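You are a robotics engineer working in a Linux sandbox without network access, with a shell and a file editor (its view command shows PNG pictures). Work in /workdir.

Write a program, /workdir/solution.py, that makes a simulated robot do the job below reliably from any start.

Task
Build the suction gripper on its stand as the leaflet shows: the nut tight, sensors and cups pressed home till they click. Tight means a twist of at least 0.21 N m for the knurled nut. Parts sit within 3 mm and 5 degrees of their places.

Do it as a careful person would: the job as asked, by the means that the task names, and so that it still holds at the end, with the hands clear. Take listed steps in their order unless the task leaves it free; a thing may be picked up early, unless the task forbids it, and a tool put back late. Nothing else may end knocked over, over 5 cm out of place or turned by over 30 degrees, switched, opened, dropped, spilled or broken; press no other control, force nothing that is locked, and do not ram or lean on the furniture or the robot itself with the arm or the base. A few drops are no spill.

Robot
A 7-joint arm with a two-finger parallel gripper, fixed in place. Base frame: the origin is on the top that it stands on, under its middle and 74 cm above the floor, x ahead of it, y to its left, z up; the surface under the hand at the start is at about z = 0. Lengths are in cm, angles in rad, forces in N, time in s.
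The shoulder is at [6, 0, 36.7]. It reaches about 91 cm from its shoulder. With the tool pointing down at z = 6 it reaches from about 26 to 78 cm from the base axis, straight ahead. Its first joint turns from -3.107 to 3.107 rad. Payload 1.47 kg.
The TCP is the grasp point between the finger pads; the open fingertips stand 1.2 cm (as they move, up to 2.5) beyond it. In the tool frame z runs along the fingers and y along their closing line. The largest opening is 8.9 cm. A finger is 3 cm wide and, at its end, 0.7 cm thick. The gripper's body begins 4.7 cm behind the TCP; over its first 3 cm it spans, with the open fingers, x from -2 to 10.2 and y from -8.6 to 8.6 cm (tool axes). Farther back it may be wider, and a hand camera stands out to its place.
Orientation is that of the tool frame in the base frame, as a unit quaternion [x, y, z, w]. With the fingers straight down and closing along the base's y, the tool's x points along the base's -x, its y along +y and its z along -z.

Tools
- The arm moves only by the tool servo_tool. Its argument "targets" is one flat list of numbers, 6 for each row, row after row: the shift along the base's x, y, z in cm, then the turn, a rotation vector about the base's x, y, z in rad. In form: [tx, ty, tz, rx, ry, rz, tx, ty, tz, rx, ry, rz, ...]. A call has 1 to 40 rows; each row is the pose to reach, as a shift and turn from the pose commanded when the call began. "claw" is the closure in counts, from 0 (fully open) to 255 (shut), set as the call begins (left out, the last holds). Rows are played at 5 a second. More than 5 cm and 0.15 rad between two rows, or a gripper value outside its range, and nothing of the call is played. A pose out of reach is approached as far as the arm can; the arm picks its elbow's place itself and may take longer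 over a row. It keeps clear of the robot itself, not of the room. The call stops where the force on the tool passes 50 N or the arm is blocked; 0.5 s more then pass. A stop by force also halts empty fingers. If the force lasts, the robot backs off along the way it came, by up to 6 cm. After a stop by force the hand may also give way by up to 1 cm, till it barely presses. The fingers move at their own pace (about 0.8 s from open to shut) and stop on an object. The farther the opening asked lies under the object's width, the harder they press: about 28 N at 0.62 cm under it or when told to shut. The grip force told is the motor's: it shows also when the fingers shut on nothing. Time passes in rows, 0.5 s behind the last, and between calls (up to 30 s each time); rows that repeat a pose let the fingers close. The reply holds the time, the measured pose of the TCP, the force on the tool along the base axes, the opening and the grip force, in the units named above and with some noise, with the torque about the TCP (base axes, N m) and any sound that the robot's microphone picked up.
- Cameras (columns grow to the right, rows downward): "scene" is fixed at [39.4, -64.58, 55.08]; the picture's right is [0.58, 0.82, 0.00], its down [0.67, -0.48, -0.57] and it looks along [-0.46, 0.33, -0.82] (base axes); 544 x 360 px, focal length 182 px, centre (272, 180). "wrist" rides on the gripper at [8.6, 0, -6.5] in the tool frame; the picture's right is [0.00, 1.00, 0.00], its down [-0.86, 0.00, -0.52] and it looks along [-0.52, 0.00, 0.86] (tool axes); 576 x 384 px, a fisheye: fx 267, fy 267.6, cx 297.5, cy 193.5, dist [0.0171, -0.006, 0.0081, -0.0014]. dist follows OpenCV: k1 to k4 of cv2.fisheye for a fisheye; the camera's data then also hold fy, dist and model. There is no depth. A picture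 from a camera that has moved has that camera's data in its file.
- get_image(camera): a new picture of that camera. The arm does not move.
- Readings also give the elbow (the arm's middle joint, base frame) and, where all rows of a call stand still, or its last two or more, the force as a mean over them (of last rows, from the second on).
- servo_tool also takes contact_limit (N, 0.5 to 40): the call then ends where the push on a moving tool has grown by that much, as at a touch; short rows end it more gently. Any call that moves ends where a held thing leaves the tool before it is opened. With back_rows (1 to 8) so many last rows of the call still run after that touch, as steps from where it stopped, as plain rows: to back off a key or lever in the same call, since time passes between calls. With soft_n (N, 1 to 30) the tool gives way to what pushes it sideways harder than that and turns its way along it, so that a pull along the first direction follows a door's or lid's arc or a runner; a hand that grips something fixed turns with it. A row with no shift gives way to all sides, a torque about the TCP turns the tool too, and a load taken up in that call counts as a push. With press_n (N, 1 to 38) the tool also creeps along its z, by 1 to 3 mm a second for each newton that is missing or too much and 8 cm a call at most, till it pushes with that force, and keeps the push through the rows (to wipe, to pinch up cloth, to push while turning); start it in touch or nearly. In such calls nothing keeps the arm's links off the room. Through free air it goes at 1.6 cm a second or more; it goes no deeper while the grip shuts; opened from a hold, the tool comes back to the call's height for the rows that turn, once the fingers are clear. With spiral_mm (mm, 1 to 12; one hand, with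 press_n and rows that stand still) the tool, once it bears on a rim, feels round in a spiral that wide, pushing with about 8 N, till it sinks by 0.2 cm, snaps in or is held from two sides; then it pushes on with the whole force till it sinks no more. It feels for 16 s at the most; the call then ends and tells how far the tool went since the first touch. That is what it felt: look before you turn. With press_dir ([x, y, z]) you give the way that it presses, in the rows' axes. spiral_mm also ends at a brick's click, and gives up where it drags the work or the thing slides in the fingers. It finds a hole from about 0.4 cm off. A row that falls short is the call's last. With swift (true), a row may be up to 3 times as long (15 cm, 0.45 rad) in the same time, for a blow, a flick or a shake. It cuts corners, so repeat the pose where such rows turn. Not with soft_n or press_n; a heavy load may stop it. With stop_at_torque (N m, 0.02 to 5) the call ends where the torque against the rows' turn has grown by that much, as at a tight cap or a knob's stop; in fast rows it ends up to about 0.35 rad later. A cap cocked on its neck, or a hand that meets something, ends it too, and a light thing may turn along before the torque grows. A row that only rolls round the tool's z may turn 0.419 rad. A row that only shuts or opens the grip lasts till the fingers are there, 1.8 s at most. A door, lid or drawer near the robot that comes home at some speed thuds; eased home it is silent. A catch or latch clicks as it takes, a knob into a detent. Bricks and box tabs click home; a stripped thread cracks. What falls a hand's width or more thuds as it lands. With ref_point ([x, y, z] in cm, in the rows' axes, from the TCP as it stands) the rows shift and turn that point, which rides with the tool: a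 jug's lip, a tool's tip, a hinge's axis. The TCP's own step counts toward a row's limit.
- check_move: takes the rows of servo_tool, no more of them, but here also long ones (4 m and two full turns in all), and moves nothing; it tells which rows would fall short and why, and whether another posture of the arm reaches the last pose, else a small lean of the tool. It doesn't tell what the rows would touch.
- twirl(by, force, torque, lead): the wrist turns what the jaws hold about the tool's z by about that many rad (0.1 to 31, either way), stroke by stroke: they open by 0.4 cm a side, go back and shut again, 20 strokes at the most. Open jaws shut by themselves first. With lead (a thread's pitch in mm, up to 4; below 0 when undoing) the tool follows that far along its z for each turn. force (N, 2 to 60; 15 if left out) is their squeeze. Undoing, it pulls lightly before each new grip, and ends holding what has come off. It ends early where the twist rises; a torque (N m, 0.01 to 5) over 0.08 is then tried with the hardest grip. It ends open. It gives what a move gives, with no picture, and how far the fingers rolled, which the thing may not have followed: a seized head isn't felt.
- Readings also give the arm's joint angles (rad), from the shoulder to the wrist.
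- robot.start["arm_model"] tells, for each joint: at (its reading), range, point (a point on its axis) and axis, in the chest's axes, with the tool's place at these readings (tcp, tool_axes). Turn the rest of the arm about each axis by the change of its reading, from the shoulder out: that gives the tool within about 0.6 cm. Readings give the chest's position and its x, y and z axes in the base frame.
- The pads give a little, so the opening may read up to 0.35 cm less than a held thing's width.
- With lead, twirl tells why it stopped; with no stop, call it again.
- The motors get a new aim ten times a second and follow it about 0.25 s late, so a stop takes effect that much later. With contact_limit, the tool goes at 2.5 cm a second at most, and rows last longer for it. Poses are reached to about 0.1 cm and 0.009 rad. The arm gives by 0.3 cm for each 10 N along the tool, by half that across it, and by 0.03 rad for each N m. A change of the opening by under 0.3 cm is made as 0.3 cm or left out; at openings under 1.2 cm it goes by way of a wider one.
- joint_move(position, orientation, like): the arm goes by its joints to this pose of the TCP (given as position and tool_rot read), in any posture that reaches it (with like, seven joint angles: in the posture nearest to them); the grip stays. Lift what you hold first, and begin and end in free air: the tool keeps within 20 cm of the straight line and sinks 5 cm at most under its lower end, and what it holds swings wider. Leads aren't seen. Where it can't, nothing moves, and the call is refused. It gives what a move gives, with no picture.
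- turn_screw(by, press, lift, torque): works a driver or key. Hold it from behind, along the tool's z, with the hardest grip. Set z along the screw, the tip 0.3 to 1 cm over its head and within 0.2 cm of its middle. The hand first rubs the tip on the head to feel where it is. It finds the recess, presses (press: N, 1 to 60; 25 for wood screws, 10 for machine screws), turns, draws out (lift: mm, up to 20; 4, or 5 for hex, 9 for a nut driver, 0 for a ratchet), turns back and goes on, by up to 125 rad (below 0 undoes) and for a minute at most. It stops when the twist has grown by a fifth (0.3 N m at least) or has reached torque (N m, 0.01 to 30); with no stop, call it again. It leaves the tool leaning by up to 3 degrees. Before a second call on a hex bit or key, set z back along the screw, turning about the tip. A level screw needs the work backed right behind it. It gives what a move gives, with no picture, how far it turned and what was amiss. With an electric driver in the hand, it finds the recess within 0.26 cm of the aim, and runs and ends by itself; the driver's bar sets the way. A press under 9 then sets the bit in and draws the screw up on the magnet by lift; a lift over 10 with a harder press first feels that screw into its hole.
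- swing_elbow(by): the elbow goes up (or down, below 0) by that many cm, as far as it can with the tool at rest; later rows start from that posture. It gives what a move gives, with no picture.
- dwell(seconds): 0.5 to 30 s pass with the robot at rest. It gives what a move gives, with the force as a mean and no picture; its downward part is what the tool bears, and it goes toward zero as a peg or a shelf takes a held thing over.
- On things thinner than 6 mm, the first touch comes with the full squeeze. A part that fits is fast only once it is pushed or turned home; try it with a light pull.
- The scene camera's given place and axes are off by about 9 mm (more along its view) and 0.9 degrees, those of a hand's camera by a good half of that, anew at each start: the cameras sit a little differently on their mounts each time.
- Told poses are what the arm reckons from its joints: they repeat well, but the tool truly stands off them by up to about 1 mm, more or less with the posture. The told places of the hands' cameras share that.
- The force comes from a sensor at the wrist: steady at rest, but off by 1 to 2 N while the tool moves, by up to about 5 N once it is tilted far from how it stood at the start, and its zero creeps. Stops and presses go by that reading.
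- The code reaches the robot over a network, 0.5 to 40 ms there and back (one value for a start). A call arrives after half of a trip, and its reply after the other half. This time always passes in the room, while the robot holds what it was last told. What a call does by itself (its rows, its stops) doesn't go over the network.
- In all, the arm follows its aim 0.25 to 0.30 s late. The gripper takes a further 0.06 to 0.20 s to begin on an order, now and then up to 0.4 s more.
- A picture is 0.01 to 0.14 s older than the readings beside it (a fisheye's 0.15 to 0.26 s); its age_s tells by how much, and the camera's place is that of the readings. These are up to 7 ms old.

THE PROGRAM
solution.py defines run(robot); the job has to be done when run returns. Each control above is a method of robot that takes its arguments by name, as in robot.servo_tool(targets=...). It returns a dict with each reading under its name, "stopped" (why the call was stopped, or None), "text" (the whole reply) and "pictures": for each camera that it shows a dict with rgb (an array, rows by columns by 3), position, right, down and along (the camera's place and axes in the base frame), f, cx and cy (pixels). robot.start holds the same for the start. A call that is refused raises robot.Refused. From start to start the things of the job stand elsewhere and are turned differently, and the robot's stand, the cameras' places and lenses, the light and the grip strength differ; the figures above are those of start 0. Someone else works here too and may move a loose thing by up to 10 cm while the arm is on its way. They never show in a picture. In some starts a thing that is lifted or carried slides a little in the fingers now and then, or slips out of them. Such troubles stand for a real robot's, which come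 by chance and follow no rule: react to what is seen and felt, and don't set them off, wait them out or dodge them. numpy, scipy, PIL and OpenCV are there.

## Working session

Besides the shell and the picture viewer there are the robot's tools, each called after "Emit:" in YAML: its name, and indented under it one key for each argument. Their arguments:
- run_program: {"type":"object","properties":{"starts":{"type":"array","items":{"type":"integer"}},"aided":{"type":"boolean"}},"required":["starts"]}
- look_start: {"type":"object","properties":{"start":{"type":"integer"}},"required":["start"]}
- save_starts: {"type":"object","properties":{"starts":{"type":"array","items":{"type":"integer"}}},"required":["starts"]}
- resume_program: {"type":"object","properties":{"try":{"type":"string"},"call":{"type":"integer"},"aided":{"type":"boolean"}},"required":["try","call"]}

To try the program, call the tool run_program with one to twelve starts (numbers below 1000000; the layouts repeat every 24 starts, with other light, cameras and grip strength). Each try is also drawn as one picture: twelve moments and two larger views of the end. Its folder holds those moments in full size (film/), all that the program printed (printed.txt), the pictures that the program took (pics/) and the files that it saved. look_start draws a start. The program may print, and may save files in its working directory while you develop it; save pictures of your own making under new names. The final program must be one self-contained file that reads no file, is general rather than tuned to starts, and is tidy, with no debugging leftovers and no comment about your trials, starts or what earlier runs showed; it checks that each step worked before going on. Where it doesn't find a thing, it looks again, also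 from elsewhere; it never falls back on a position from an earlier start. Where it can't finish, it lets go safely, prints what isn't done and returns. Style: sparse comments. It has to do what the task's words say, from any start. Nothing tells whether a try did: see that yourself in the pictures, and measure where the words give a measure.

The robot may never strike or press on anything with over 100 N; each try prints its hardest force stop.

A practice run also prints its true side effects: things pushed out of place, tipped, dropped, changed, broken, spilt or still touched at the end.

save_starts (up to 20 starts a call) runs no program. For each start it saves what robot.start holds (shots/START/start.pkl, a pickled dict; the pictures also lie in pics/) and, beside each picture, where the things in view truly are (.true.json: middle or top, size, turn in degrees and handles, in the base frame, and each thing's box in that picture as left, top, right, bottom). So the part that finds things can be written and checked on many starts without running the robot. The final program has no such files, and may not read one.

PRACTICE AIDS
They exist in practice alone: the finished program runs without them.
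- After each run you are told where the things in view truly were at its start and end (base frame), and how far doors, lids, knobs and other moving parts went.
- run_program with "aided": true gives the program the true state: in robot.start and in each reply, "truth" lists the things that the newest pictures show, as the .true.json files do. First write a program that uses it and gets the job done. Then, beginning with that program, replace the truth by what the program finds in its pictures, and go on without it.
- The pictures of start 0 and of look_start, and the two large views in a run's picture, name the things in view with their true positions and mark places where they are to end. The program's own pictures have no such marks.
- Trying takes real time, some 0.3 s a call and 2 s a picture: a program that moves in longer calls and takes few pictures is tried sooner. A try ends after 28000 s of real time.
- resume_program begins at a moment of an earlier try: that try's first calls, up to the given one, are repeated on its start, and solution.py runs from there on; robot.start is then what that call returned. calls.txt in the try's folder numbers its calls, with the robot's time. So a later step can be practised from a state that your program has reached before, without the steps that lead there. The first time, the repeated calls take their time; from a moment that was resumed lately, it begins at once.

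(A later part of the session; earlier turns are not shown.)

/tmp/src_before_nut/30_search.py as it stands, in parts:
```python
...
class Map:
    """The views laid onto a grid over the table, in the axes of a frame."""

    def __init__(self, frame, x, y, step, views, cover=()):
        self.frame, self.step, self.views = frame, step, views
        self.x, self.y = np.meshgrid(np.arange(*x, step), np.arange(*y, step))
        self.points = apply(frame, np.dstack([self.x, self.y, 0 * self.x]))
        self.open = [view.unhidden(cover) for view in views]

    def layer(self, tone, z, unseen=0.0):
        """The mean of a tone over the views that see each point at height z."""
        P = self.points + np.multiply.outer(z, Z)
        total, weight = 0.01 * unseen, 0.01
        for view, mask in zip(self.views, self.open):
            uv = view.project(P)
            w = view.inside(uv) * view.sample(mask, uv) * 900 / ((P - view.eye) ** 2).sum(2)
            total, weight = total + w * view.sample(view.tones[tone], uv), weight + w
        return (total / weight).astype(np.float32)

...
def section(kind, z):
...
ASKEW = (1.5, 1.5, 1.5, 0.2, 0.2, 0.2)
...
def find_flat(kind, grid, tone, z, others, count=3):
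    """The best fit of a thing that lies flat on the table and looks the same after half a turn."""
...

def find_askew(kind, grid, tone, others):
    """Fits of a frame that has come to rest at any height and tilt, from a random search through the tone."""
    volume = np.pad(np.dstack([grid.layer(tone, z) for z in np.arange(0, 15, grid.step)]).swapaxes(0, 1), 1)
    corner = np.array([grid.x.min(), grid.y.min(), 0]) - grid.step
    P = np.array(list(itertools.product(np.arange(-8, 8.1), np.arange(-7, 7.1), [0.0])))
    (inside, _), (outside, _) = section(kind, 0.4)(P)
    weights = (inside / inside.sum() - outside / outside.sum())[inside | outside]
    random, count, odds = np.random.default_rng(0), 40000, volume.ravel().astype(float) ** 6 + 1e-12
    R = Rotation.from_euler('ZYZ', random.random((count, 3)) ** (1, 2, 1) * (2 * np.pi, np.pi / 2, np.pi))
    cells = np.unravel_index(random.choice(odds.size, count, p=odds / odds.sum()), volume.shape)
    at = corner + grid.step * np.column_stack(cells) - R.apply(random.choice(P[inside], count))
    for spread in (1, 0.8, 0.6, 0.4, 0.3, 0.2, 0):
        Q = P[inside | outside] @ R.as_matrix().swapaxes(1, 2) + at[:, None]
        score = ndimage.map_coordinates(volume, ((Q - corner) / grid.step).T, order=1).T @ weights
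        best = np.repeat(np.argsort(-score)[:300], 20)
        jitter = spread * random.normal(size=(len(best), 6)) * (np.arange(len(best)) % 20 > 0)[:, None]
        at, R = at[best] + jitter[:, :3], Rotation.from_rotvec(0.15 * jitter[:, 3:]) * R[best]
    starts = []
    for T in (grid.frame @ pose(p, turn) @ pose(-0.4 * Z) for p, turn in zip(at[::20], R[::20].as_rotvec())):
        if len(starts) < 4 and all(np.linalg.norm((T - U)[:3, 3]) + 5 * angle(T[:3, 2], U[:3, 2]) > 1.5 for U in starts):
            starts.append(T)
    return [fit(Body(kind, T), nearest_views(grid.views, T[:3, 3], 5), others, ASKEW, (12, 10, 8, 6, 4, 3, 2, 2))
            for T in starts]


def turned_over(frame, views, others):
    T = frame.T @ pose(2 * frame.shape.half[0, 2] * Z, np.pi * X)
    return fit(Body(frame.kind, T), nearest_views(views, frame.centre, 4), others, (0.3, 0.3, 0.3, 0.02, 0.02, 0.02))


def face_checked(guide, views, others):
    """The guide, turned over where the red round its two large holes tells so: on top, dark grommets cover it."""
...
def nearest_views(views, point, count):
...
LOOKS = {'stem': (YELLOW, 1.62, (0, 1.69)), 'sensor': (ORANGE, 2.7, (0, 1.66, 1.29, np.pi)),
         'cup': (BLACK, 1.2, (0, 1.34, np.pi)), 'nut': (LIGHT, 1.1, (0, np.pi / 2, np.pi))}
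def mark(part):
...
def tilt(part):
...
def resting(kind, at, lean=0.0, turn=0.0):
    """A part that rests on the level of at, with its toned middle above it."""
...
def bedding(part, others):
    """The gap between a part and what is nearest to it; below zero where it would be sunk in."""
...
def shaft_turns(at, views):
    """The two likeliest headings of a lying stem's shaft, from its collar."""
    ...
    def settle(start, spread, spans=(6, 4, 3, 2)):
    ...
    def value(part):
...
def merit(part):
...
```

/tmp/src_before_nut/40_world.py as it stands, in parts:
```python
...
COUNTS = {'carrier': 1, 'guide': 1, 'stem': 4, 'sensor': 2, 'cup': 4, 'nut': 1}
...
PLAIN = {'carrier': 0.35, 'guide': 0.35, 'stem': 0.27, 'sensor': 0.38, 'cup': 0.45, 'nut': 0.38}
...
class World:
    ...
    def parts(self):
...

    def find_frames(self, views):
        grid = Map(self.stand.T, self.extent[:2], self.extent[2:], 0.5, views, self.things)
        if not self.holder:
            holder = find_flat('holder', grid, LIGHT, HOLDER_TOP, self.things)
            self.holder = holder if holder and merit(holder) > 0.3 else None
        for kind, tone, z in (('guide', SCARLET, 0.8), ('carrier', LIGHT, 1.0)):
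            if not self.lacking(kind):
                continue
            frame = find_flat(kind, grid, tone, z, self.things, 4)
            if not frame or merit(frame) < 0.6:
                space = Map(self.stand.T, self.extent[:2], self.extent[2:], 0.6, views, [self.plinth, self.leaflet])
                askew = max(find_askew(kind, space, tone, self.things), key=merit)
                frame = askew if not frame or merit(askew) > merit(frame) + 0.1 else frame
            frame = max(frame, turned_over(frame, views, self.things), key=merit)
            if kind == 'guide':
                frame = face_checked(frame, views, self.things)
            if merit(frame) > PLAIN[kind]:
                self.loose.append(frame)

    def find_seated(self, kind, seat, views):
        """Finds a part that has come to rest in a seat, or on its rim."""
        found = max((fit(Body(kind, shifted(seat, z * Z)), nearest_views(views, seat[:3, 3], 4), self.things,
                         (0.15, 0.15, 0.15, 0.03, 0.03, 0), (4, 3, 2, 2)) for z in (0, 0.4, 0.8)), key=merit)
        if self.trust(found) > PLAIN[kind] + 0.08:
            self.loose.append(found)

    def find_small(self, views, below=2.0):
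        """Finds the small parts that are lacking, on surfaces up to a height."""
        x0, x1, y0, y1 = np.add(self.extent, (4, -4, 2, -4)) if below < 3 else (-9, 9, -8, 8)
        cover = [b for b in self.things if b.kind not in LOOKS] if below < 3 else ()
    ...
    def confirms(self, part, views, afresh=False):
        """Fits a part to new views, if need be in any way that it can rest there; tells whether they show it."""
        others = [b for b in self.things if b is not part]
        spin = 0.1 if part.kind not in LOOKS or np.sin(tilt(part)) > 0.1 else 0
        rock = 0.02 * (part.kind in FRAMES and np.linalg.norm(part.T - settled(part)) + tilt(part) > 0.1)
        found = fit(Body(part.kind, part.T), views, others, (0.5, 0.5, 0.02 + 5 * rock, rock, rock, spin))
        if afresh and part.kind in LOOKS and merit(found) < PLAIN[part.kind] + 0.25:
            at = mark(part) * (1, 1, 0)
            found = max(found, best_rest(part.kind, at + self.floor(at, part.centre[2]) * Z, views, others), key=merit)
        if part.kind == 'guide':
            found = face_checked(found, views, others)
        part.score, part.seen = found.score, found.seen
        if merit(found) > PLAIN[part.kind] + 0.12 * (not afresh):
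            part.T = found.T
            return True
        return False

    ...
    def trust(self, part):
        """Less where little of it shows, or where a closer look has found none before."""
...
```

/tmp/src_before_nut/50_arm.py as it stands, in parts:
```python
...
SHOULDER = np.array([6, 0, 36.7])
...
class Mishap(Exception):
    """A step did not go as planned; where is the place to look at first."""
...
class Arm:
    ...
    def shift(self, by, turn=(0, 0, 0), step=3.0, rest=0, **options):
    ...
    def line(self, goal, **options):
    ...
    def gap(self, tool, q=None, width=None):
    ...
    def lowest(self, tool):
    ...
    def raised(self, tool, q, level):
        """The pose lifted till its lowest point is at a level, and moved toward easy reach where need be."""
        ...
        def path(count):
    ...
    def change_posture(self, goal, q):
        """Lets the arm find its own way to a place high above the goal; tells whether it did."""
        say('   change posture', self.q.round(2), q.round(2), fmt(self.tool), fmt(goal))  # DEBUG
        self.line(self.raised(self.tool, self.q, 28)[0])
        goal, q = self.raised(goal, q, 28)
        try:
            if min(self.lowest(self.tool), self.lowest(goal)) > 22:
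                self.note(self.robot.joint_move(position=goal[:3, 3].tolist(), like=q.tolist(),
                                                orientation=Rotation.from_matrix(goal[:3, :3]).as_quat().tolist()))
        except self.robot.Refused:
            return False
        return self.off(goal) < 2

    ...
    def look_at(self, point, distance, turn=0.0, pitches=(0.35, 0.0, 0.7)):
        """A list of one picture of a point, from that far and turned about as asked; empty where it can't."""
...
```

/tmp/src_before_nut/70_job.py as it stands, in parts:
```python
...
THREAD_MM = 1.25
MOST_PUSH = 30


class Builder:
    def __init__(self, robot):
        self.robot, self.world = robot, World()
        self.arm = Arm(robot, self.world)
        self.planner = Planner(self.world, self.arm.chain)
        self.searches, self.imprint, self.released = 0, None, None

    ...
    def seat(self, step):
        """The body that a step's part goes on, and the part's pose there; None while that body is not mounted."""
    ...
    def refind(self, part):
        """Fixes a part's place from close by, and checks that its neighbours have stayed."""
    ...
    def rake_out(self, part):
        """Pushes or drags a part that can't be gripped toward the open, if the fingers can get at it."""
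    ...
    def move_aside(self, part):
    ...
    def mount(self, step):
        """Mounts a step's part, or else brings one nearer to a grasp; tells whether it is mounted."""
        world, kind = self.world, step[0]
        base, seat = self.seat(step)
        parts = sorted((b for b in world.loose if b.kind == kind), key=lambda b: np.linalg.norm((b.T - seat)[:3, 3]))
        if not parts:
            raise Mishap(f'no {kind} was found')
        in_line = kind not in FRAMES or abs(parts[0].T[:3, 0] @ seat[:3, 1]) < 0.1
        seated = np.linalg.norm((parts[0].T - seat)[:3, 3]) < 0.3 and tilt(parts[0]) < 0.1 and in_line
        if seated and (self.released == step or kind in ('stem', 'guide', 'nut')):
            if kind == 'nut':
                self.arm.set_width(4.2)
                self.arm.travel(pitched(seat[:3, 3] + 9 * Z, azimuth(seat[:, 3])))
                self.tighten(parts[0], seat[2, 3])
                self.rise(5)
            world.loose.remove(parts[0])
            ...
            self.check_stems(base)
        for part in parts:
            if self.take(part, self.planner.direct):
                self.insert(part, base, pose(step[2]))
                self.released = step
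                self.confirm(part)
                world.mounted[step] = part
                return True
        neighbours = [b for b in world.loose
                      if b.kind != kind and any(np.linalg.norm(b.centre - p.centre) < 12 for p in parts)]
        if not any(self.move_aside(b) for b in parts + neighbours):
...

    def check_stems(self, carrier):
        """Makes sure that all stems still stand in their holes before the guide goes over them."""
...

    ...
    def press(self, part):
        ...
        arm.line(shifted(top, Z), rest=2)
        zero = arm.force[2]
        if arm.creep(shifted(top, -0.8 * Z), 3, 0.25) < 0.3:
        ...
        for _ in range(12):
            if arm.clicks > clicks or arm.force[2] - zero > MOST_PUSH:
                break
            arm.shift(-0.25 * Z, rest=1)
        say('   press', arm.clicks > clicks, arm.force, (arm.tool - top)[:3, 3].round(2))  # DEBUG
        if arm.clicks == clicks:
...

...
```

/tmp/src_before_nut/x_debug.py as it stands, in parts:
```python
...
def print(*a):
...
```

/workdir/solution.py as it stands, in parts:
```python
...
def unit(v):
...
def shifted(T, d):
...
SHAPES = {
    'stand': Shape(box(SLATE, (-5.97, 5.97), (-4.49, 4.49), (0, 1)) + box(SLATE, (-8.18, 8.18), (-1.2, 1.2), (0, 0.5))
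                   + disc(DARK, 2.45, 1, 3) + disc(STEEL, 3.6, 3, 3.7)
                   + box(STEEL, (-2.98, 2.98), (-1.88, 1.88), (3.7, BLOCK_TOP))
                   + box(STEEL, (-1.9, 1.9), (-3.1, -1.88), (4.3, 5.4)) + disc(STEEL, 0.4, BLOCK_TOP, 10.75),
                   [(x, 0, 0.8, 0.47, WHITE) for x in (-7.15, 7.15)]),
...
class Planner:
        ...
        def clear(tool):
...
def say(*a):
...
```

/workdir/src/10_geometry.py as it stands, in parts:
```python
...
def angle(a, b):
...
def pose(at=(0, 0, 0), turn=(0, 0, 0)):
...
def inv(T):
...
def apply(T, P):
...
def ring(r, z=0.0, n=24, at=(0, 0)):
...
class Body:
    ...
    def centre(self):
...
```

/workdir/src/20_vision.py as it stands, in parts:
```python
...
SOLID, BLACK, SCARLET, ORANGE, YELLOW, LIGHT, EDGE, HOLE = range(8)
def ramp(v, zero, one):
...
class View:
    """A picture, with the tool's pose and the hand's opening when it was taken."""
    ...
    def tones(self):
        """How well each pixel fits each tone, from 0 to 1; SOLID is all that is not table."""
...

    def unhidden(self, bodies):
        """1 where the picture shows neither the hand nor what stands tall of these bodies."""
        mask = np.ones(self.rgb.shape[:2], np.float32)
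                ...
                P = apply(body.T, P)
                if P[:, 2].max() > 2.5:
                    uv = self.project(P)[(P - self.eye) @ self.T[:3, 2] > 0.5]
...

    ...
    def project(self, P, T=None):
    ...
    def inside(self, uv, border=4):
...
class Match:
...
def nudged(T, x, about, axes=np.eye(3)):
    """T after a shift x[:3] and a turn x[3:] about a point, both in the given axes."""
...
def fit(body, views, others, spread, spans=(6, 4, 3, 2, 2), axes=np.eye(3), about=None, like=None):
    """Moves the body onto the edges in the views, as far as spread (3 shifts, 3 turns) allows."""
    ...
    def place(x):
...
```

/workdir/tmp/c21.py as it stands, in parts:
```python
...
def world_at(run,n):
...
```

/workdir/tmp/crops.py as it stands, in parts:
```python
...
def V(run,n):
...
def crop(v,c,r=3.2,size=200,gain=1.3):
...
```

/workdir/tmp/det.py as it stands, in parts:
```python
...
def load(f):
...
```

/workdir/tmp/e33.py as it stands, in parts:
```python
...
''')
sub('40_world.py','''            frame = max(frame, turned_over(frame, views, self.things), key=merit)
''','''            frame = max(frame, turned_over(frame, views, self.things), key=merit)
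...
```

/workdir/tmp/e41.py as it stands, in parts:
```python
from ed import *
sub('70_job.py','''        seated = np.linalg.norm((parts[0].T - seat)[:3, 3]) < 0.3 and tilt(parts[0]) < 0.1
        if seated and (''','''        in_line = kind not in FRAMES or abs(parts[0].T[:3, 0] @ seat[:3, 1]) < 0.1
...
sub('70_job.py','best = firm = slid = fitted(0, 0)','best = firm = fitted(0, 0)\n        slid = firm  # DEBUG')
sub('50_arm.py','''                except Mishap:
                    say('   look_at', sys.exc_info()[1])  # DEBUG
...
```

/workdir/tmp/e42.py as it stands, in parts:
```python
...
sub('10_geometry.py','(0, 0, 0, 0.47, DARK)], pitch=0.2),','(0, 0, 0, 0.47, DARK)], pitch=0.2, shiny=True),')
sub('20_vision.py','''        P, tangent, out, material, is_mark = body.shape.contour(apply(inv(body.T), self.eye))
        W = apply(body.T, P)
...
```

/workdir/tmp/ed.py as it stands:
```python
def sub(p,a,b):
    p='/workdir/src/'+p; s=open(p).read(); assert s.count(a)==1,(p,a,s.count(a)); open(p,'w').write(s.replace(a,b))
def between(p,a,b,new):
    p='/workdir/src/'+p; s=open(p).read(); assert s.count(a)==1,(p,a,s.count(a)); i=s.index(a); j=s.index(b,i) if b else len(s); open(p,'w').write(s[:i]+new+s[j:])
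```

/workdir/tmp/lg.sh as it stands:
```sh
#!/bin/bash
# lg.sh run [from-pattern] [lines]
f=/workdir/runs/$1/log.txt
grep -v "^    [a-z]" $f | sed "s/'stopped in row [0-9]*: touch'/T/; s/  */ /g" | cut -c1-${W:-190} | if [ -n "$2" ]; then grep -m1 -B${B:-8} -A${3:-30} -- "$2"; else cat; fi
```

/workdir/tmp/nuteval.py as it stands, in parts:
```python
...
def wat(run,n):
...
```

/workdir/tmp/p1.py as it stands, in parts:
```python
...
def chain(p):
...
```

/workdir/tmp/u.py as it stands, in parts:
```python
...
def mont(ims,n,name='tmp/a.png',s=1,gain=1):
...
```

```bash
cd /workdir/tmp; export OMP_NUM_THREADS=1 OPENBLAS_NUM_THREADS=1; cat > e43.py <<'E'
from ed import *
between('30_search.py','def turned_over(','def face_checked','''def turned_over(part, views, others):
    """The fit of a frame or nut that lies the other way up, with its widest slab in the same place."""
    T = part.T @ pose(2 * part.shape.mid[part.shape.half[:, 0].argmax(), 2] * Z, np.pi * X)
    return fit(Body(part.kind, T), nearest_views(views, part.centre, 4), others, (0.3, 0.3, 0.3, 0.02, 0.02, 0.02))


''')
between('30_search.py','    views, found = nearest_views(views, at, 4), []','def merit(','''    def rested(part):
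        lying = np.sin(tilt(part)) > 0.1
        starts = [nudged(part.T, np.r_[d, turn * lying * Z], mark(part))
                  for d, turn in zip(ring(0.6, n=5), (0, 0.3, -0.3, 0, 0))]
        starts += [nudged(part.T, np.r_[0 * Z, turn * Z], mark(part)) for turn in (0.5, -0.5, np.pi) * int(lying)]
        return max([part] + [settle(Body(kind, T), (0.5, 0.5, 0.03, 0, 0, 0.3 * lying)) for T in starts], key=value)

    views, found = nearest_views(views, at, 4), []
    for lean in LOOKS[kind][2]:
        lying = np.sin(lean) > 0.1
        tries = [settle(resting(kind, at, lean, turn), (0.5, 0.5, 0.03, 0, 0, 0.5 * lying))
                 for turn in (np.arange(0, 6.28, np.pi / 3) if lying else [0])]
        for turn in shaft_turns(at, views) if lying and kind == 'stem' else ():
            tries.append(settle(resting(kind, at, lean, turn), (0.3, 0.3, 0.03, 0, 0, 0.02)))
        found.append(max(tries, key=value))
        if found[0].score > 0.85:
            break
    if 0.2 < max(found, key=value).score < 0.65:
        found = list(map(rested, found))
    best = max(found, key=value)
    if max(b.score for b in found) > 0.25 and value(best) < 0.65 and len(views) > 1:
        starts = [Body(kind, b.T) for b in found]
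        starts += [resting(kind, at * (1, 1, 0) + max(at[2] - 1, 0.2) * Z, 0.45, k * np.pi / 2) for k in range(4)]
        leaning = max((settle(b, (0.5, 0.5, 0.4, 0.25, 0.25, 0.25), (6, 4, 3, 3, 2, 2)) for b in starts), key=value)
        if kind == 'nut':
            leaning = max(leaning, turned_over(leaning, views, others), key=value)
        if value(leaning) > value(best) + 0.12:
            return leaning
    return best


''')
E
python3 e43.py; cat > nutflip.py <<'E'
exec(open('nuteval.py').read().split('up=[]')[0])
d=[]
for run,c,tl,ns in cases:
    c=np.array(c)
    if 60<tl<120: continue
    vs=[v for v in nearest_views([V(run,n) for n in ns[-14:]],c,2) if np.linalg.norm(v.eye-c)<20]
    for v in vs[:1 if tl<5 else 2]:
        w=wat(run,v.n);st=pickle.load(open(f'/workdir/runs/{run}/v{v.n}.pkl','rb'))[6];T=[x[1] for x in st['loose'] if x[0]=='nut']
        if not T or np.linalg.norm(T[0][:3,3]-c)>2: continue
        a=fit(Body('nut',T[0]),[v],w.things,(.5,.5,.02,0,0,0));b=turned_over(a,[v],w.things)
        if tl>5: print(run,v.n,tl,round(np.degrees(tilt(a))),round(merit(a),2),round(merit(b),2))
        else: d.append((round(merit(a)-merit(b),2),round(merit(a),2)))
print(len(d),np.array(sorted(d)[:8]).tolist(),np.median(d,0),np.min(d,0))
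E
(python3 nutflip.py > flip.txt 2>&1 &); time python3 nuteval.py; cat flip.txt
```

```text
('019_start16', 90) ['0.54']
('023_start35', 28) ['0.63', '0.66', '0.74']
('033_start100', 90) ['0.51', '0.26!T90 e0.6', '0.48', '0.49!T90 e0.5', '0.23!T90 e0.6']
('033_start100', 148) ['0.77', '0.63']
('033_start103', 0) ['0.40!T0 e0.4']
('033_start104', 90) ['0.54', '0.51', '0.22!T0 e0.6', '0.56']
('033_start107', 90) ['0.23!T0 e0.8', '0.62', '0.17!T0 e0.8', '0.28!T90 e0.4']
('033_start107', 180) ['0.82', '0.77', '0.76', '0.15!T90 e0.9']
('033_start107', 28) ['0.61', '0.61']
('033_start107', 174) ['0.73']
upright 64 [0.46 0.64 0.72 0.78]
023_start35 264 28 26 0.89 0.76
033_start107 263 28 28 0.87 0.74
033_start107 208 28 28 0.54 0.36
033_start107 463 174 0 0.5 0.57
72 [[0.02, 0.14], [0.05, 0.27], [0.09, 0.74], [0.11, 0.63], [0.15, 0.72], [0.16, 0.89], [0.17, 0.71], [0.18, 0.67]] [0.22 0.72] [0.02 0.14]
real	0m56.512s
user	0m55.979s
sys	0m0.348s
```

```bash
cd /workdir/tmp; export OMP_NUM_THREADS=1 OPENBLAS_NUM_THREADS=1; cat > c.py <<'E'
from tr import *
from c21 import world_at
for sv,n in ((1,117),(2,162),(3,230)):
    w,pl=world_at('033_start105',n);w.loose=[x for x in w.loose if x.kind!='carrier']
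    data=pickle.load(open(f'/workdir/runs/033_start105/survey{sv}.pkl','rb'))[0];p=pickle.load(open(f'/workdir/runs/033_start105/v{n}.pkl','rb'))
    views=[View(d,T,8.9,p[3],p[4]) for d,T in data]
    grid = Map(w.stand.T, w.extent[:2], w.extent[2:], 0.5, views, w.things)
    f=find_flat('carrier',grid,LIGHT,1,w.things,4);print(len(views),'flat',f and (f.centre.round(1),round(merit(f),2),round(bedding(f,w.things),2)))
    space = Map(w.stand.T, w.extent[:2], w.extent[2:], 0.6, views, [w.plinth, w.leaflet])
    for b in find_askew('carrier',space,LIGHT,w.things): print('  ',b.centre.round(1),round(np.degrees(tilt(b))),round(merit(b),2),round(bedding(b,w.things),2))
E
python3 c.py
```

```text
3 flat (array([-27.7,  25.3,   1.2]), np.float64(0.43), np.float64(0.03))
   [52.4 25.9  2.7] 53 0.36 -3.37
   [51.6 23.7  2.2] 42 0.07 -3.71
   [53.7 24.9  1.2] 61 0.34 -5.75
   [49.4 26.4  0.5] 92 0.22 -5.93
9 flat (array([59.4, 23.1,  1.2]), np.float64(0.44), np.float64(-0.57))
   [ 20.6 -10.3  11.7] 11 0.13 0.23
   [ 1.3 57.6  7.3] 38 0.41 1.04
   [ 1.9 58.6  7. ] 44 0.19 0.42
   [-0.4 59.5  8.9] 76 0.06 2.08
12 flat (array([59.4, 23.2,  1.2]), np.float64(0.4), np.float64(-0.58))
   [ 89.1 -10.6   6. ] 72 0.03 -0.1
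   [ 88.8 -10.7   6.1] 73 0.05 -0.13
   [ 88.9 -11.5   7.4] 92 0.05 1.6
```

```bash
cd /workdir/tmp; export OMP_NUM_THREADS=1 OPENBLAS_NUM_THREADS=1; grep -h "^    \(carrier\|guide\)" ../runs/0[23]*/log.txt | sed 's/\[[^]]*\]/P/' | awk '{print $1,$6,$7,$8,$9,$10,$11,$12,$13}' | sort -u | sort -k3,3n | head -14
cat > e44.py <<'E'
from ed import *
sub('20_vision.py','''    def unhidden(self, bodies):
        """1 where the picture shows neither the hand nor what stands tall of these bodies."""''','''    def unhidden(self, bodies, tall=2.5):
        """1 where the picture shows neither the hand nor what stands that tall of these bodies."""''')
sub('20_vision.py','P[:, 2].max() > 2.5:','P[:, 2].max() > tall:')
sub('30_search.py','views, cover=()):','views, cover=(), tall=2.5):')
sub('30_search.py','view.unhidden(cover)','view.unhidden(cover, tall)')
between('40_world.py','            frame = find_flat(kind, grid','    def find_seated','''            frame = find_flat(kind, grid, tone, z, self.things, 4)
            if not frame or value(frame) < 0.6:
                cover = [b for b in (self.plinth, self.leaflet, kind == 'carrier' and self.holder) if b]
                space = Map(self.stand.T, *np.add(self.extent, (4, -4, 4, -4)).reshape(2, 2), 0.6, views, cover, 0)
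                askew = max(find_askew(kind, space, tone, self.things), key=value)
                frame = askew if not frame or value(askew) > value(frame) + 0.1 else frame
            frame = max(frame, turned_over(frame, views, self.things), key=merit)
            if kind == 'guide':
                frame = face_checked(frame, views, self.things)
            if value(frame) > PLAIN[kind]:
                self.loose.append(frame)

''')
sub('40_world.py','''    def find_frames(self, views):
''','''    def find_frames(self, views):
        def value(frame):
            x, y, _ = apply(inv(self.stand.T), frame.centre)
            on_table = min(np.subtract((x, x, y, y), self.extent) * (1, -1, 1, -1)) > 4
            return (self.trust(frame) + min(bedding(frame, self.things) + 0.45, 0)) * on_table

''')
E
python3 e44.py; sed -i 's/space = Map.*/space = Map(w.stand.T, *np.add(w.extent,(4,-4,4,-4)).reshape(2,2), 0.6, views, [w.plinth, w.leaflet,w.holder],0)/' c.py; echo "    w.find_frames(views);print('=>',[(b.centre.round(1),round(np.degrees(tilt(b))),round(b.score,2)) for b in w.loose if b.kind=='carrier'])" >> c.py; python3 c.py
```

```text
carrier 0 0.45 121 err [-41. -5. 0.] T0
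carrier 0 0.45 121 err [-59.8 4.2 -3.8] T50
carrier 180 0.48 94 err [27.3 2.2 -5.2] T50
carrier 2 0.53 785 err [ 0.2 -0. 0.6]
carrier 0 0.57 684 err [-0.1 -0. 0. ]
carrier 0 0.57 718 err [-0.3 0. 0. ]
guide 1 0.59 238 err [-0. -0.1 -0. ]
carrier 0 0.60 724 err [-0.1 0.1 -0. ]
carrier 177 0.60 87 err [-1.7 1.4 -1.8] T0
carrier 0 0.63 682 err [ 0.1 -0.1 0.
guide 1 0.63 908 err [ 0.1 -0.1 0.5]
guide 0 0.64 116 err [-0.5 0.1 0. ]
carrier 0 0.65 712 err [ 0.2 -0. -0.
carrier 0 0.66 625 err [ 0.2 0.1 -0.1]
3 flat (array([-27.7,  25.3,   1.2]), np.float64(0.43), np.float64(0.03))
   [39.  -7.3 11.1] 99 0.24 2.5
   [39.8 -9.3  9.7] 108 0.2 2.5
   [82.4 28.2  3.8] 159 0.43 0.89
   [43.  -4.5  9.5] 67 0.11 2.5
=> [(array([82.4, 28.2,  3.8]), 159, np.float64(0.5))]
9 flat (array([59.4, 23.1,  1.2]), np.float64(0.44), np.float64(-0.57))
   [14.  54.2  8. ] 86 0.11 -0.06
   [14.2 54.7  7.5] 83 0.09 -0.02
   [15.  52.1  9.6] 76 0.06 0.02
   [16.1 55.5  7.6] 76 0.13 -0.02
=> []
12 flat (array([59.4, 23.2,  1.2]), np.float64(0.4), np.float64(-0.58))
   [83.9 -5.1 11.7] 92 0.08 2.5
   [84.4 -5.6 12.1] 80 0.05 2.5
   [84.5 -6.9 10. ] 88 0.09 2.5
   [83.1 -6.6 10.4] 92 0.07 2.5
=> []
```

```bash
cd /workdir/tmp; export OMP_NUM_THREADS=1 OPENBLAS_NUM_THREADS=1; cat > c2.py <<'E'
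from tr import *
ims=[]
for n in (108,113,117):
    v=V('033_start105',n);ims+=[np.clip(v.rgb,0,255).astype(np.uint8)[::,::]]
for n in (108,113,117):
    v=V('033_start105',n);ims+=[np.dstack([v.tones[LIGHT],v.tones[LIGHT],v.tones[SOLID]]).__mul__(255).astype(np.uint8)]
mont([cv2.resize(i,(432,288)) for i in ims],3,'/workdir/tmp/o.png')
E
python3 c2.py
```

```text
(no output)
```

View /workdir/tmp/o.png

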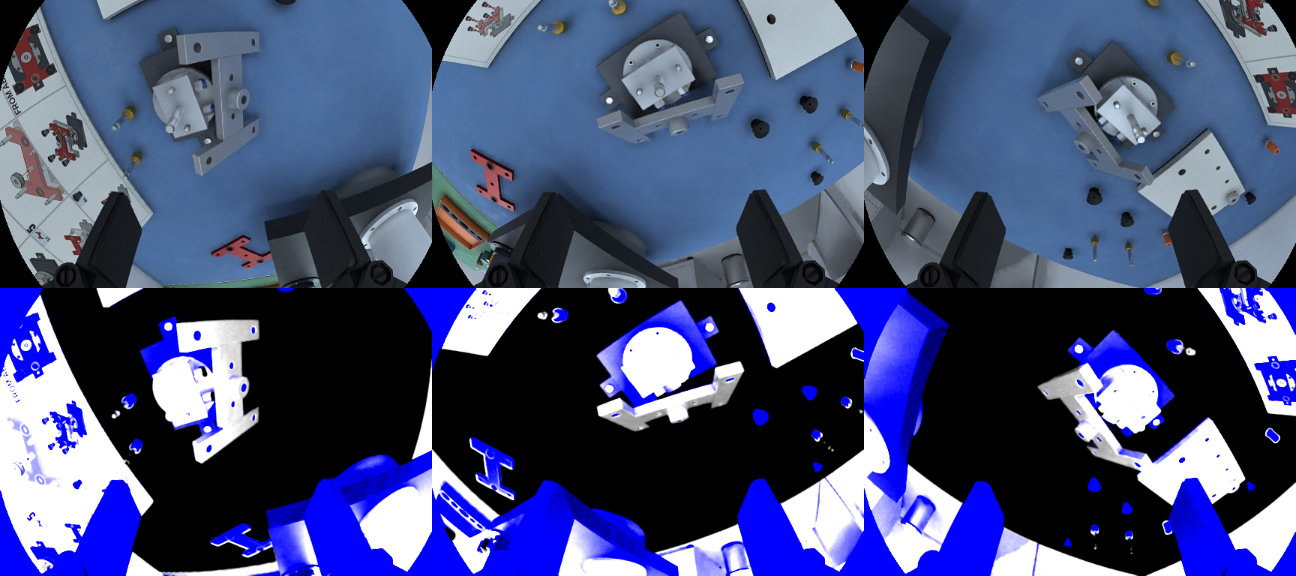

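```bash
cd /workdir/tmp; export OMP_NUM_THREADS=1 OPENBLAS_NUM_THREADS=1; cat > e45.py <<'E'
from ed import *
sub('30_search.py','''    def layer(self, tone, z, unseen=0.0):''','''    def crop(self):
        """Leaves out what the views show beyond the grid's rim."""
        rim = np.vstack([self.points[0], self.points[:, -1], self.points[-1, ::-1], self.points[::-1, 0]])
        for view, mask in zip(self.views, self.open):
            mask *= cv2.fillPoly(np.zeros_like(mask), [view.project(rim).round().astype(np.int32)], 1)

    def layer(self, tone, z, unseen=0.0):''')
sub('30_search.py','''    volume = np.pad(''','''    grid.crop()
    volume = np.pad(''')
sub('40_world.py',"*np.add(self.extent, (4, -4, 4, -4)).reshape(2, 2), 0.6","*np.add(self.extent, (2, -2, 2, -2)).reshape(2, 2), 0.6")
E
python3 e45.py; sed -i 's/(4,-4,4,-4)/(2,-2,2,-2)/' c.py; time python3 c.py
```

```text
3 flat (array([-27.7,  25.3,   1.2]), np.float64(0.43), np.float64(0.03))
   [33.7 26.8  6.6] 86 0.14 -1.23
   [32.8 25.2  6.4] 95 0.13 -1.24
   [33.2 27.1  6.3] 77 0.16 -1.24
   [32.1 24.9  6.9] 86 0.15 -1.08
=> []
9 flat (array([59.4, 23.1,  1.2]), np.float64(0.44), np.float64(-0.57))
   [16.5 54.6  4.7] 43 0.16 -1.22
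   [16.3 56.8  3.9] 37 0.14 -1.43
   [16.8 54.7  5.5] 37 0.18 -0.57
   [15.9 54.9  4.8] 49 0.09 -2.03
=> []
12 flat (array([59.4, 23.2,  1.2]), np.float64(0.4), np.float64(-0.58))
   [19.1 51.4  4. ] 65 0.14 -2.59
   [19.4 52.8  3.6] 62 0.22 -2.61
   [17.9 51.   4.2] 47 0.18 -1.49
   [18.8 53.   2.5] 77 0.17 -5.31
=> []
real	0m11.274s
user	0m10.481s
sys	0m0.763s
```

```bash
cd /workdir/tmp; export OMP_NUM_THREADS=1 OPENBLAS_NUM_THREADS=1; cat > e46.py <<'E'
from ed import *
between('30_search.py','def find_askew(','def turned_over','''def find_askew(kind, grid, tone, others):
    """Fits of a frame that has come to rest at any height and tilt, in the three spots where its tone is thickest."""
    grid.crop()
    volume = np.dstack([grid.layer(tone, z, 0.4) for z in np.arange(0, 15, grid.step)]).swapaxes(0, 1)
    volume, corner = np.pad(volume, 1), np.array([grid.x.min(), grid.y.min(), 0]) - grid.step
    P = np.array(list(itertools.product(np.arange(-8, 8.1), np.arange(-7, 7.1), [0.0])))
    (inside, _), (outside, _) = section(kind, 0.4)(P)
    weights = (inside / inside.sum() - outside / outside.sum())[inside | outside]
    random, count, odds = np.random.default_rng(0), 30000, ramp(volume.astype(float), 0.5, 1) ** 3 + 1e-12
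    starts = []
    for _ in range(3):
        R = Rotation.from_euler('ZYZ', random.random((count, 3)) ** (1, 2, 1) * (2 * np.pi, np.pi / 2, np.pi))
        cells = np.unravel_index(random.choice(odds.size, count, p=odds.ravel() / odds.sum()), odds.shape)
        at = corner + grid.step * np.column_stack(cells) - R.apply(random.choice(P[inside], count))
        for spread in (1, 0.8, 0.6, 0.4, 0.3, 0.2, 0):
            Q = P[inside | outside] @ R.as_matrix().swapaxes(1, 2) + at[:, None]
            score = ndimage.map_coordinates(volume, ((Q - corner) / grid.step).T, order=1).T @ weights
            best = np.repeat(np.argsort(-score)[:300], 20)
            jitter = spread * random.normal(size=(len(best), 6)) * (np.arange(len(best)) % 20 > 0)[:, None]
            at, R = at[best] + jitter[:, :3], Rotation.from_rotvec(0.15 * jitter[:, 3:]) * R[best]
        most = len(starts) + 3
        for T in (grid.frame @ pose(p, turn) @ pose(-0.4 * Z) for p, turn in zip(at[::20], R[::20].as_rotvec())):
            if len(starts) < most and all(np.linalg.norm((T - U)[:3, 3]) + 5 * angle(T[:3, 2], U[:3, 2]) > 1.5
                                          for U in starts):
                starts.append(T)
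        odds[1:-1, 1:-1][np.hypot(grid.x - at[0, 0], grid.y - at[0, 1]).T < 12] = 1e-12
    return [fit(Body(kind, T), nearest_views(grid.views, T[:3, 3], 5), others, ASKEW, (12, 10, 8, 6, 4, 3, 2, 2))
            for T in starts]


''')
sub('40_world.py',"cover = [b for b in (self.plinth, self.leaflet, kind == 'carrier' and self.holder) if b]",
"cover = [b for b in self.things if b.kind in ('plinth', 'leaflet') or (tone == LIGHT and b.kind not in COUNTS)]")
E
python3 e46.py; sed -i 's/w.leaflet,w.holder\]/w.leaflet,w.holder,w.stand]/' c.py; time python3 c.py; ls | grep -i "ask\|fram"; grep -l "find_askew\|find_frames" *.py
```

```text
3 flat (array([-27.7,  25.3,   1.2]), np.float64(0.43), np.float64(0.03))
   [32.1 21.1  5. ] 50 0.78 0.02
   [-11.2  24.3  -0.3] 66 0.13 -7.29
   [-10.   28.8   5. ] 39 0.24 -1.29
   [-13.7  25.3   1. ] 27 0.51 -3.03
   [32.1 22.3  7.5] 27 0.09 0.35
   [31.8 22.5  7.7] 31 0.09 0.2
   [31.9 23.1  8.4] 25 0.06 0.19
=> [(array([32.1, 21.1,  5. ]), 50, np.float64(0.83))]
9 flat (array([59.4, 23.1,  1.2]), np.float64(0.44), np.float64(-0.57))
   [32.1 21.   4.9] 50 0.74 -0.02
   [14.9 55.3  1.2] 27 0.11 -2.63
   [14.8 55.4  1.5] 25 0.13 -2.36
   [15.3 54.2  1.1] 8 0.11 -1.05
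   [50.6 45.1  5.3] 57 0.24 -0.24
   [12.  49.   8.7] 27 0.08 0.34
   [11.8 49.9  9. ] 33 0.11 1.06
=> [(array([32.1, 21. ,  4.9]), 50, np.float64(0.79))]
12 flat (array([59.4, 23.2,  1.2]), np.float64(0.4), np.float64(-0.58))
   [32.1 21.   5. ] 50 0.8 0.01
   [32.1 21.   5. ] 50 0.82 -0.01
   [18.1 57.2  1.6] 8 0.17 -0.71
   [15.1 54.7  0.7] 26 0.19 -2.93
   [19.5 59.2  0.4] 21 0.17 -3.61
   [20.1 58.7  0.6] 21 0.16 -2.56
   [16.7 54.1  0.6] 19 0.14 -3.13
   [54.8 55.   2.9] 71 0.31 -3.44
   [15.2 53.4  0.4] 36 0.16 -4.72
=> [(array([32.1, 21. ,  5. ]), 50, np.float64(0.86))]
bench.py
c.py
det.py
e44.py
e46.py
real	0m23.471s
user	0m22.103s
sys	0m1.300s
```

```bash
cd /workdir/tmp; export OMP_NUM_THREADS=1 OPENBLAS_NUM_THREADS=1; cat > freval.py <<'E'
from tr import *
from c21 import world_at
import re,os
part=int(sys.argv[1]);jobs=[]
for d in sorted(glob.glob('/workdir/runs/0[123]*')):
    run=os.path.basename(d)
    if run<'019' or not os.path.exists(d+'/survey0.pkl'): continue
    ns=[int(x) for x in re.findall(r'world@(\d+)',open(d+'/log.txt').read())];seen=set()
    for k,n in enumerate(ns):
        if not os.path.exists(f'{d}/survey{k}.pkl') or not os.path.exists(f'{d}/v{n}.pkl'): continue
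        data,truth,_=pickle.load(open(f'{d}/survey{k}.pkl','rb'))
        for name,kind in (('carrier frame','carrier'),('guide frame','guide')):
            t=[x for x in truth if x['name']==name][-1:]
            st=pickle.load(open(f'{d}/v{n}.pkl','rb'))[6]
            if t and k and (t[0]['tilt']>4 or t[0]['centre'][2]>1.5) and not any(x[0]==kind for x in st['mounted'].values()):
                key=(kind,tuple(np.round(np.array(t[0]['centre'])/3)))
                if key not in seen: seen.add(key);jobs.append((run,k,n,kind,t[0]))
for run,k,n,kind,t in jobs[part::2]:
    w,pl=world_at(run,n);w.loose=[x for x in w.loose if x.kind!=kind];p=pickle.load(open(f'/workdir/runs/{run}/v{n}.pkl','rb'))
    views=[View(d,T,8.9,p[3],p[4]) for d,T in pickle.load(open(f'/workdir/runs/{run}/survey{k}.pkl','rb'))[0]]
    w.find_frames(views);f=[b for b in w.loose if b.kind==kind]
    print(run,k,len(views),kind,t['centre'],t['tilt'],'=>',f and (round(np.linalg.norm(f[0].centre-t['centre']),1),round(np.degrees(tilt(f[0]))),round(f[0].score,2),round(bedding(f[0],w.things),2)))
E
(python3 freval.py 0 > f0.txt 2>&1 &); python3 freval.py 1 | sed 's/np.float64//g'; sleep 15; sed 's/np.float64//g' f0.txt
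```

```text
031_start38 2 3 guide [33.6, 3.3, 10.9] 33 => ((0.1), 34, (0.69), (-0.18))
031_start38 4 3 guide [34.7, 3.7, 9.1] 0 => ((0.1), 0, (0.7), (0.03))
033_start102 1 12 carrier [34.4, 30.8, 4.0] 34 => ((0.1), 34, (0.84), (-0.13))
033_start102 7 9 guide [27.3, 25.8, 4.8] 41 => ((0.1), 41, (0.86), (-0.03))
033_start103 3 3 guide [31.8, 22.0, 5.2] 46 => ((0.1), 46, (0.7), (0.01))
033_start105 1 3 carrier [32.1, 21.1, 5.0] 50 => ((0.0), 50, (0.83), (0.02))
019_start15 2 3 guide [65.8, 4.4, 5.5] 90 => ((15.9), 180, (0.77), (-0.03))
031_start38 3 3 guide [33.8, 3.6, 9.1] 0 => ((0.1), 0, (0.7), (0.0))
033_start101 2 3 guide [35.3, 19.6, 3.5] 20 => ((0.1), 20, (0.89), (-0.04))
033_start102 2 17 guide [29.7, 26.8, 6.2] 47 => ((0.1), 47, (0.78), (0.1))
033_start103 2 3 guide [33.3, 22.6, 5.9] 51 => ((0.2), 51, (0.71), (-0.21))
033_start104 2 3 guide [30.5, 20.9, 0.5] 180 => ((0.2), 180, (0.81), (0.03))
033_start107 1 3 guide [38.9, -5.4, 2.1] 7 => ((0.1), 7, (0.79), (-0.0))
```

```bash
cd /workdir; W=200 B=14 tmp/lg.sh 033_start103 "does not click" 6| grep -v "elbow\|out of reach, app"; echo; W=230 B=4 tmp/lg.sh 033_start101 "did not get there" 1; echo; W=230 B=4 tmp/lg.sh 033_start102 "did not get there" 1
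```

```text
 mounted@546 [35.96 23.94 8.4 ] yaw 44.8 tilt 0 score 0.69 66 err [-0.1 -0.1 -0. ] T0
 take sensor [50.87 2.53 -0.02] yaw -39.7 tilt 0 by [50.87 2.53 4.57] yaw 3.2 tilt 180 open 2.9 cost 0.00 legs 2 False
 seen@550 [50.94 2.6 -0.03] yaw -39.7 tilt 0 score 0.61 85 err [-0.3 0. -0.1] T0
 width 1.39 point [-0.07 0.04 1.58]
 learn@554 [ 0.08 -0.06 0. ] 0.28 33 err [-0.1 -0.1 -0.1] T1
 hold@559 w 1.39 firm [ 0.01 -0.02 0.04] [-0. -0.1 -0. ] 0.39 33 slid [ 0.01 -0.02 0.04] [-0. -0.1 -0. ] 0.39 33 err [-0. -0.1 -0.1] T1 
 base moved [-0.08 -0.01 -0.02] -0.03 score 0.81 78
 |562 1061.5 [43.8, 31.64, 13.09] F [-0.2, -0.1, 2.2] w 1.39 [T]
 |563 1062.7 [43.77, 31.63, 13.09] F [-0.4, -0.4, 2.0] w 1.39 [T]
 sink short 0.09 off [-0. 0.01]
 |568 1068.5 [43.75, 31.67, 14.91] F [-0.6, -0.3, 2.1] w 0.0 [T]
 |569 1069.6 [43.76, 31.67, 14.91] F [-0.5, -0.2, 2.2] w 0.0 [T]
 touch [ 0.03 -0.03 0.17] zero 1.4
 press False [-9.7 -8.6 33.4] [0.26 0.18 0.14]
## the sensor does not click; trying again
world@587 stand [39.85 27.87 -0.02] yaw 44.7 tilt 0 mount [-0.15 0.13 1.09] extent [-58. 60. -41. 37.] leaflet 0.91 lacking []
 take sensor [43.67 31.76 8.62] yaw 44.8 tilt 2 by [43.81 31.77 13.21] yaw 40.1 tilt 178 open 2.9 cost 0.08 legs 2 False
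 seen@591 [43.71 31.77 8.61] yaw 44.8 tilt 2 score 0.67 80 err [-0.1 -0. -0. ] T0
 width 1.39 point [ 0. -0.09 1.63]
 learn@595 [ 0.06 -0.09 -0. ] 0.39 28 err [ 0. 0. -0.] T0
 hold@599 w 1.39 firm [ 0.01 -0. 0.01] [-0. 0. 0.] 0.80 28 slid [ 0.01 -0. 0.01] [-0. 0. 0.] 0.80 28 err [-0. -0. -0.] T2 

 |261 391.1 [66.38, -1.96, 15.43] F [0.8, -0.1, -1.8] w 2.41 ['out of reach, approached as far as the arm can: row 14 (row 14: the arm is stretched; short by 0.6 cm and 0.017 rad)']
 change posture [ 0.03 1.34 -0.55 0.43 -2.52 -1.31 2.79] [-0.08 0.74 0. 1.69 0.02 0.6 -0.1 ] [66.38 -1.96 15.43] yaw 8.2 tilt 172 [67.76 -5.03 10.06] yaw 0.4 tilt 174
 |262 393.1 [66.34, -1.87, 18.95] F [0.9, 0.0, -1.7] w 2.41 ['out of reach, approached as far as the arm can: row 2 (row 2: the arm is stretched; short by 1.7 cm and 0.0 rad)']
 posture [ 0.21 0.61 -1.12 -1.18 -2. -2.04 2.77] [-0.08 0.74 0. 1.69 0.02 0.6 -0.1 ]
## the arm did not get there; trying again
 |266 404.2 [71.63, -6.53, 9.99] F [0.9, 0.1, -1.6] w 2.41 ['out of reach, approached as far as the arm can: row 1']

 |1099 1876.5 [51.26, 9.95, 23.08] F [-0.4, 0.3, 0.2] w 2.12 ['out of reach, approached as far as the arm can: row 15 (row 15: joint 6 at its end (1 is at the shoulder); short by 0.6 cm and 0.035 rad)']
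 change posture [ 0.21 1.06 0.18 0.86 2.9 -1.65 -2.94] [ 0.14 0.74 0. 1.64 -0. 1.3 -0. ] [51.26 9.95 23.08] yaw 7.0 tilt 156 [52.21 6.64 10.35] yaw 8.2 tilt 149
 |1100 1877.7 [51.0, 9.88, 24.87] F [-0.4, 0.1, 0.4] w 2.12 ['out of reach, approached as far as the arm can: row 1 (row 1: joint 5, 6, 7 at its end (1 is at the shoulder); short by 1.0 cm and 0.0 rad)']
 posture [ 0.14 0.27 -0.02 -0.76 3.04 -2.95 -3.02] [ 0.14 0.74 0. 1.64 -0. 1.3 -0. ]
## the arm did not get there; trying again
 |1101 1878.7 [50.84, 9.79, 25.83] F [-0.3, 0.3, 0.1] w 2.12 ['out of reach, approached as far as the arm can: row 2 (row 2: joint 5, 6, 7 at its end (1 is at the shoulder); short by 1.1 cm and 0.0 rad)']
```

```bash
cd /workdir; grep -h "   press " runs/02[4-9]*/log.txt runs/03*/log.txt | tr -d '[]' | awk '{l=sqrt($3*$3+$4*$4); print $2, int($5/5)*5, int(l/3)*3}' | sort | uniq -c | sort -k2,2 -k3,3n -k4,4n | column -c 160; grep -h "   press " runs/033*/log.txt | head -24 | cut -c1-80 | column -c 170; sed -n 566,578p runs/033_start103/calls.txt | tr '\n' ';'
```

```text
566 1065.8 s servo_tool;567 1066.9 s servo_tool;568 1068.5 s servo_tool;569 1069.6 s servo_tool;570 1070.5 s servo_tool;571 1071.5 s servo_tool;572 1072.5 s servo_tool;573 1073.4 s servo_tool;574 1074.4 s servo_tool;575 1075.4 s servo_tool;576 1076.3 s servo_tool;577 1077.7 s servo_tool;578 1079.2 s servo_tool;bash: column: command not found
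bash: column: command not found
```

```bash
cd /workdir; grep -h "   press " runs/03*/log.txt | tr -d '[]' | awk '{printf "%s %.0f/%.0f (%.2f %.2f); ", substr($2,1,1), $5, sqrt($3*$3+$4*$4), sqrt($6*$6+$7*$7), $8}'
```

```text
T 15/6 (0.09 0.10); T 18/7 (0.08 0.10); T 14/4 (0.12 0.10); T 20/7 (0.17 0.04); T 20/7 (0.17 0.07); T 17/6 (0.17 0.03); T 16/6 (0.09 0.08); T 19/8 (0.09 0.06); T 16/5 (0.18 0.03); T 21/7 (0.19 0.03); T 20/6 (0.16 0.04); T 19/7 (0.09 -0.00); T 23/8 (0.16 0.14); T 20/8 (0.09 0.12); T 22/6 (0.16 0.12); T 21/7 (0.11 0.10); T 18/7 (0.17 0.11); T 20/7 (0.16 0.08); T 17/6 (0.12 0.09); T 22/10 (0.06 0.10); T 23/7 (0.22 0.07); T 20/4 (0.23 0.03); T 21/7 (0.15 0.08); T 20/7 (0.19 0.05); T 18/8 (0.14 0.07); T 19/8 (0.12 0.04); T 17/7 (0.19 0.02); T 16/6 (0.19 0.02); T 16/6 (0.20 0.02); T 17/7 (0.23 0.01); T 17/7 (0.08 0.07); T 20/9 (0.07 0.06); T 15/4 (0.13 0.04); T 19/7 (0.13 0.01); T 21/9 (0.07 0.00); T 21/8 (0.16 0.02); T 16/5 (0.15 0.04); T 20/7 (0.16 0.00); T 18/6 (0.18 0.04); T 18/8 (0.14 0.03); T 15/6 (0.13 0.03); T 21/7 (0.11 0.08); T 18/7 (0.10 0.08); T 21/6 (0.13 0.04); T 18/5 (0.18 0.03); T 19/7 (0.13 0.05); T 16/6 (0.21 0.01); T 20/8 (0.08 0.10); T 20/8 (0.15 0.07); T 16/6 (0.04 0.06); T 22/7 (0.18 0.04); T 20/8 (0.08 0.04); T 19/7 (0.10 0.02); T 16/5 (0.15 0.02); F 33/13 (0.32 0.14); T 20/9 (0.10 0.06); T 20/7 (0.15 0.05); T 23/8 (0.09 -0.01); T 20/8 (0.15 0.00); T 20/9 (0.11 0.05); T 17/8 (0.20 0.08); T 16/6 (0.12 0.06); T 19/7 (0.18 0.04); T 17/6 (0.14 0.03); T 16/6 (0.17 0.09); 
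```

```bash
cd /workdir/tmp; cat > e47.py <<'E'
from ed import *
sub('70_job.py','zero = arm.force[2]','zero = arm.force')
sub('70_job.py','''arm.force[2] - zero > MOST_PUSH:
                break
            arm.shift(-0.25 * Z, rest=1)''','''arm.force[2] - zero[2] > MOST_PUSH:
                break
            arm.shift(SIDE_GIVE * (arm.force - zero) * (1, 1, 0) - 0.25 * Z, rest=1)''')
sub('70_job.py','''MOST_PUSH = 30
''','''MOST_PUSH = 30
# How far the arm gives across the tool for each newton; giving way by that much keeps a push straight.
SIDE_GIVE = 0.015
''')
sub('70_job.py',"say('   press', arm.clicks > clicks, arm.force,","say('   press', arm.clicks > clicks, (arm.force - zero).round(1),")
sub('50_arm.py','''        goal, q = self.raised(goal, q, 28)
        try:
            if min(self.lowest(self.tool), self.lowest(goal)) > 22:''','''        nearer = shifted(self.tool, 8 * Z - 8 * unit((self.tool[:3, 3] - SHOULDER) * (1, 1, 0)))
        if self.lowest(self.tool) < 22 and self.gap(nearer) > 1.5:
            self.line(nearer)
        goal, q = self.raised(goal, q, 28)
        try:
            if min(self.lowest(self.tool), self.lowest(goal)) > 20:''')
sub('70_job.py','''        if not parts:
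            raise Mishap(f'no {kind} was found')''','''        if not parts:
            world.ghosts = [b for b in world.ghosts if b.kind != kind]
            raise Mishap(f'no {kind} was found')''')
between('70_job.py','        neighbours = [b for b in world.loose\n','    def check_stems','''        if not any(map(self.move_aside, parts)):
            self.set_free(parts)
        return False

    def set_free(self, parts):
        """Looks closer at parts that can't be gripped; then moves a neighbour away, or else rakes one of them out."""
        world = self.world
        for part in parts:
            self.arm.look_at(part.centre, 22)
            self.refind(part)
        near = [b for b in world.loose if any(np.linalg.norm(b.centre - part.centre) < 12 for part in parts)]
        for body in parts + [b for b in near if b not in parts + self.cleared]:
            if self.move_aside(body):
                self.cleared.append(body)
                return
        for part in parts:
            self.rake_out(part)
        self.arm.chain.barred.clear()
        world.ghosts += parts
        world.loose = [b for b in world.loose if b not in parts]
        raise Mishap(f'no {parts[0].kind} can be gripped', parts[0].centre)

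''')
sub('70_job.py','self.searches, self.imprint, self.released = 0, None, None','self.searches, self.imprint, self.released, self.cleared = 0, None, None, []')
sub('40_world.py','''        if part.kind == 'guide':
            found = face_checked(found, views, others)
''','''        if part.kind == 'guide':
            found = face_checked(found, views, others)
        elif part.kind == 'nut':
            found = max(found, turned_over(found, views, others), key=merit)
''')
between('40_world.py','    def find_seated','        if self.trust(found) >','''    def find_seated(self, kind, seat, views):
        """Finds a part that has come to rest in a seat, on its rim or half in it."""
        starts = [shifted(seat, z * Z) for z in (0, 0.4, 0.8)]
        if kind in ('stem', 'sensor'):
            starts += [seat @ pose(0.8 * Z, lean) @ pose(-0.5 * Z) for lean in ring(0.18, n=8)]
        elif kind == 'nut':
            starts.append(seat @ pose(SHAPES[kind].hi[2] * Z, np.pi * X))
        found = max((fit(Body(kind, T), nearest_views(views, seat[:3, 3], 4), self.things,
                         (0.15, 0.15, 0.15, 0.03, 0.03, 0), (4, 3, 2, 2)) for T in starts), key=merit)
''')
E
python3 e47.py; cd ..; ./build.sh dev; (echo "KINDS=['carrier','carrier','guide','stem','nut','nut','sensor','cup']; NDROP=3"; cat tmp/drop.py) >> solution.py; python3 -m pyflakes solution.py 2>&1 | head
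```

```text
python3.13: No module named pyflakes
```

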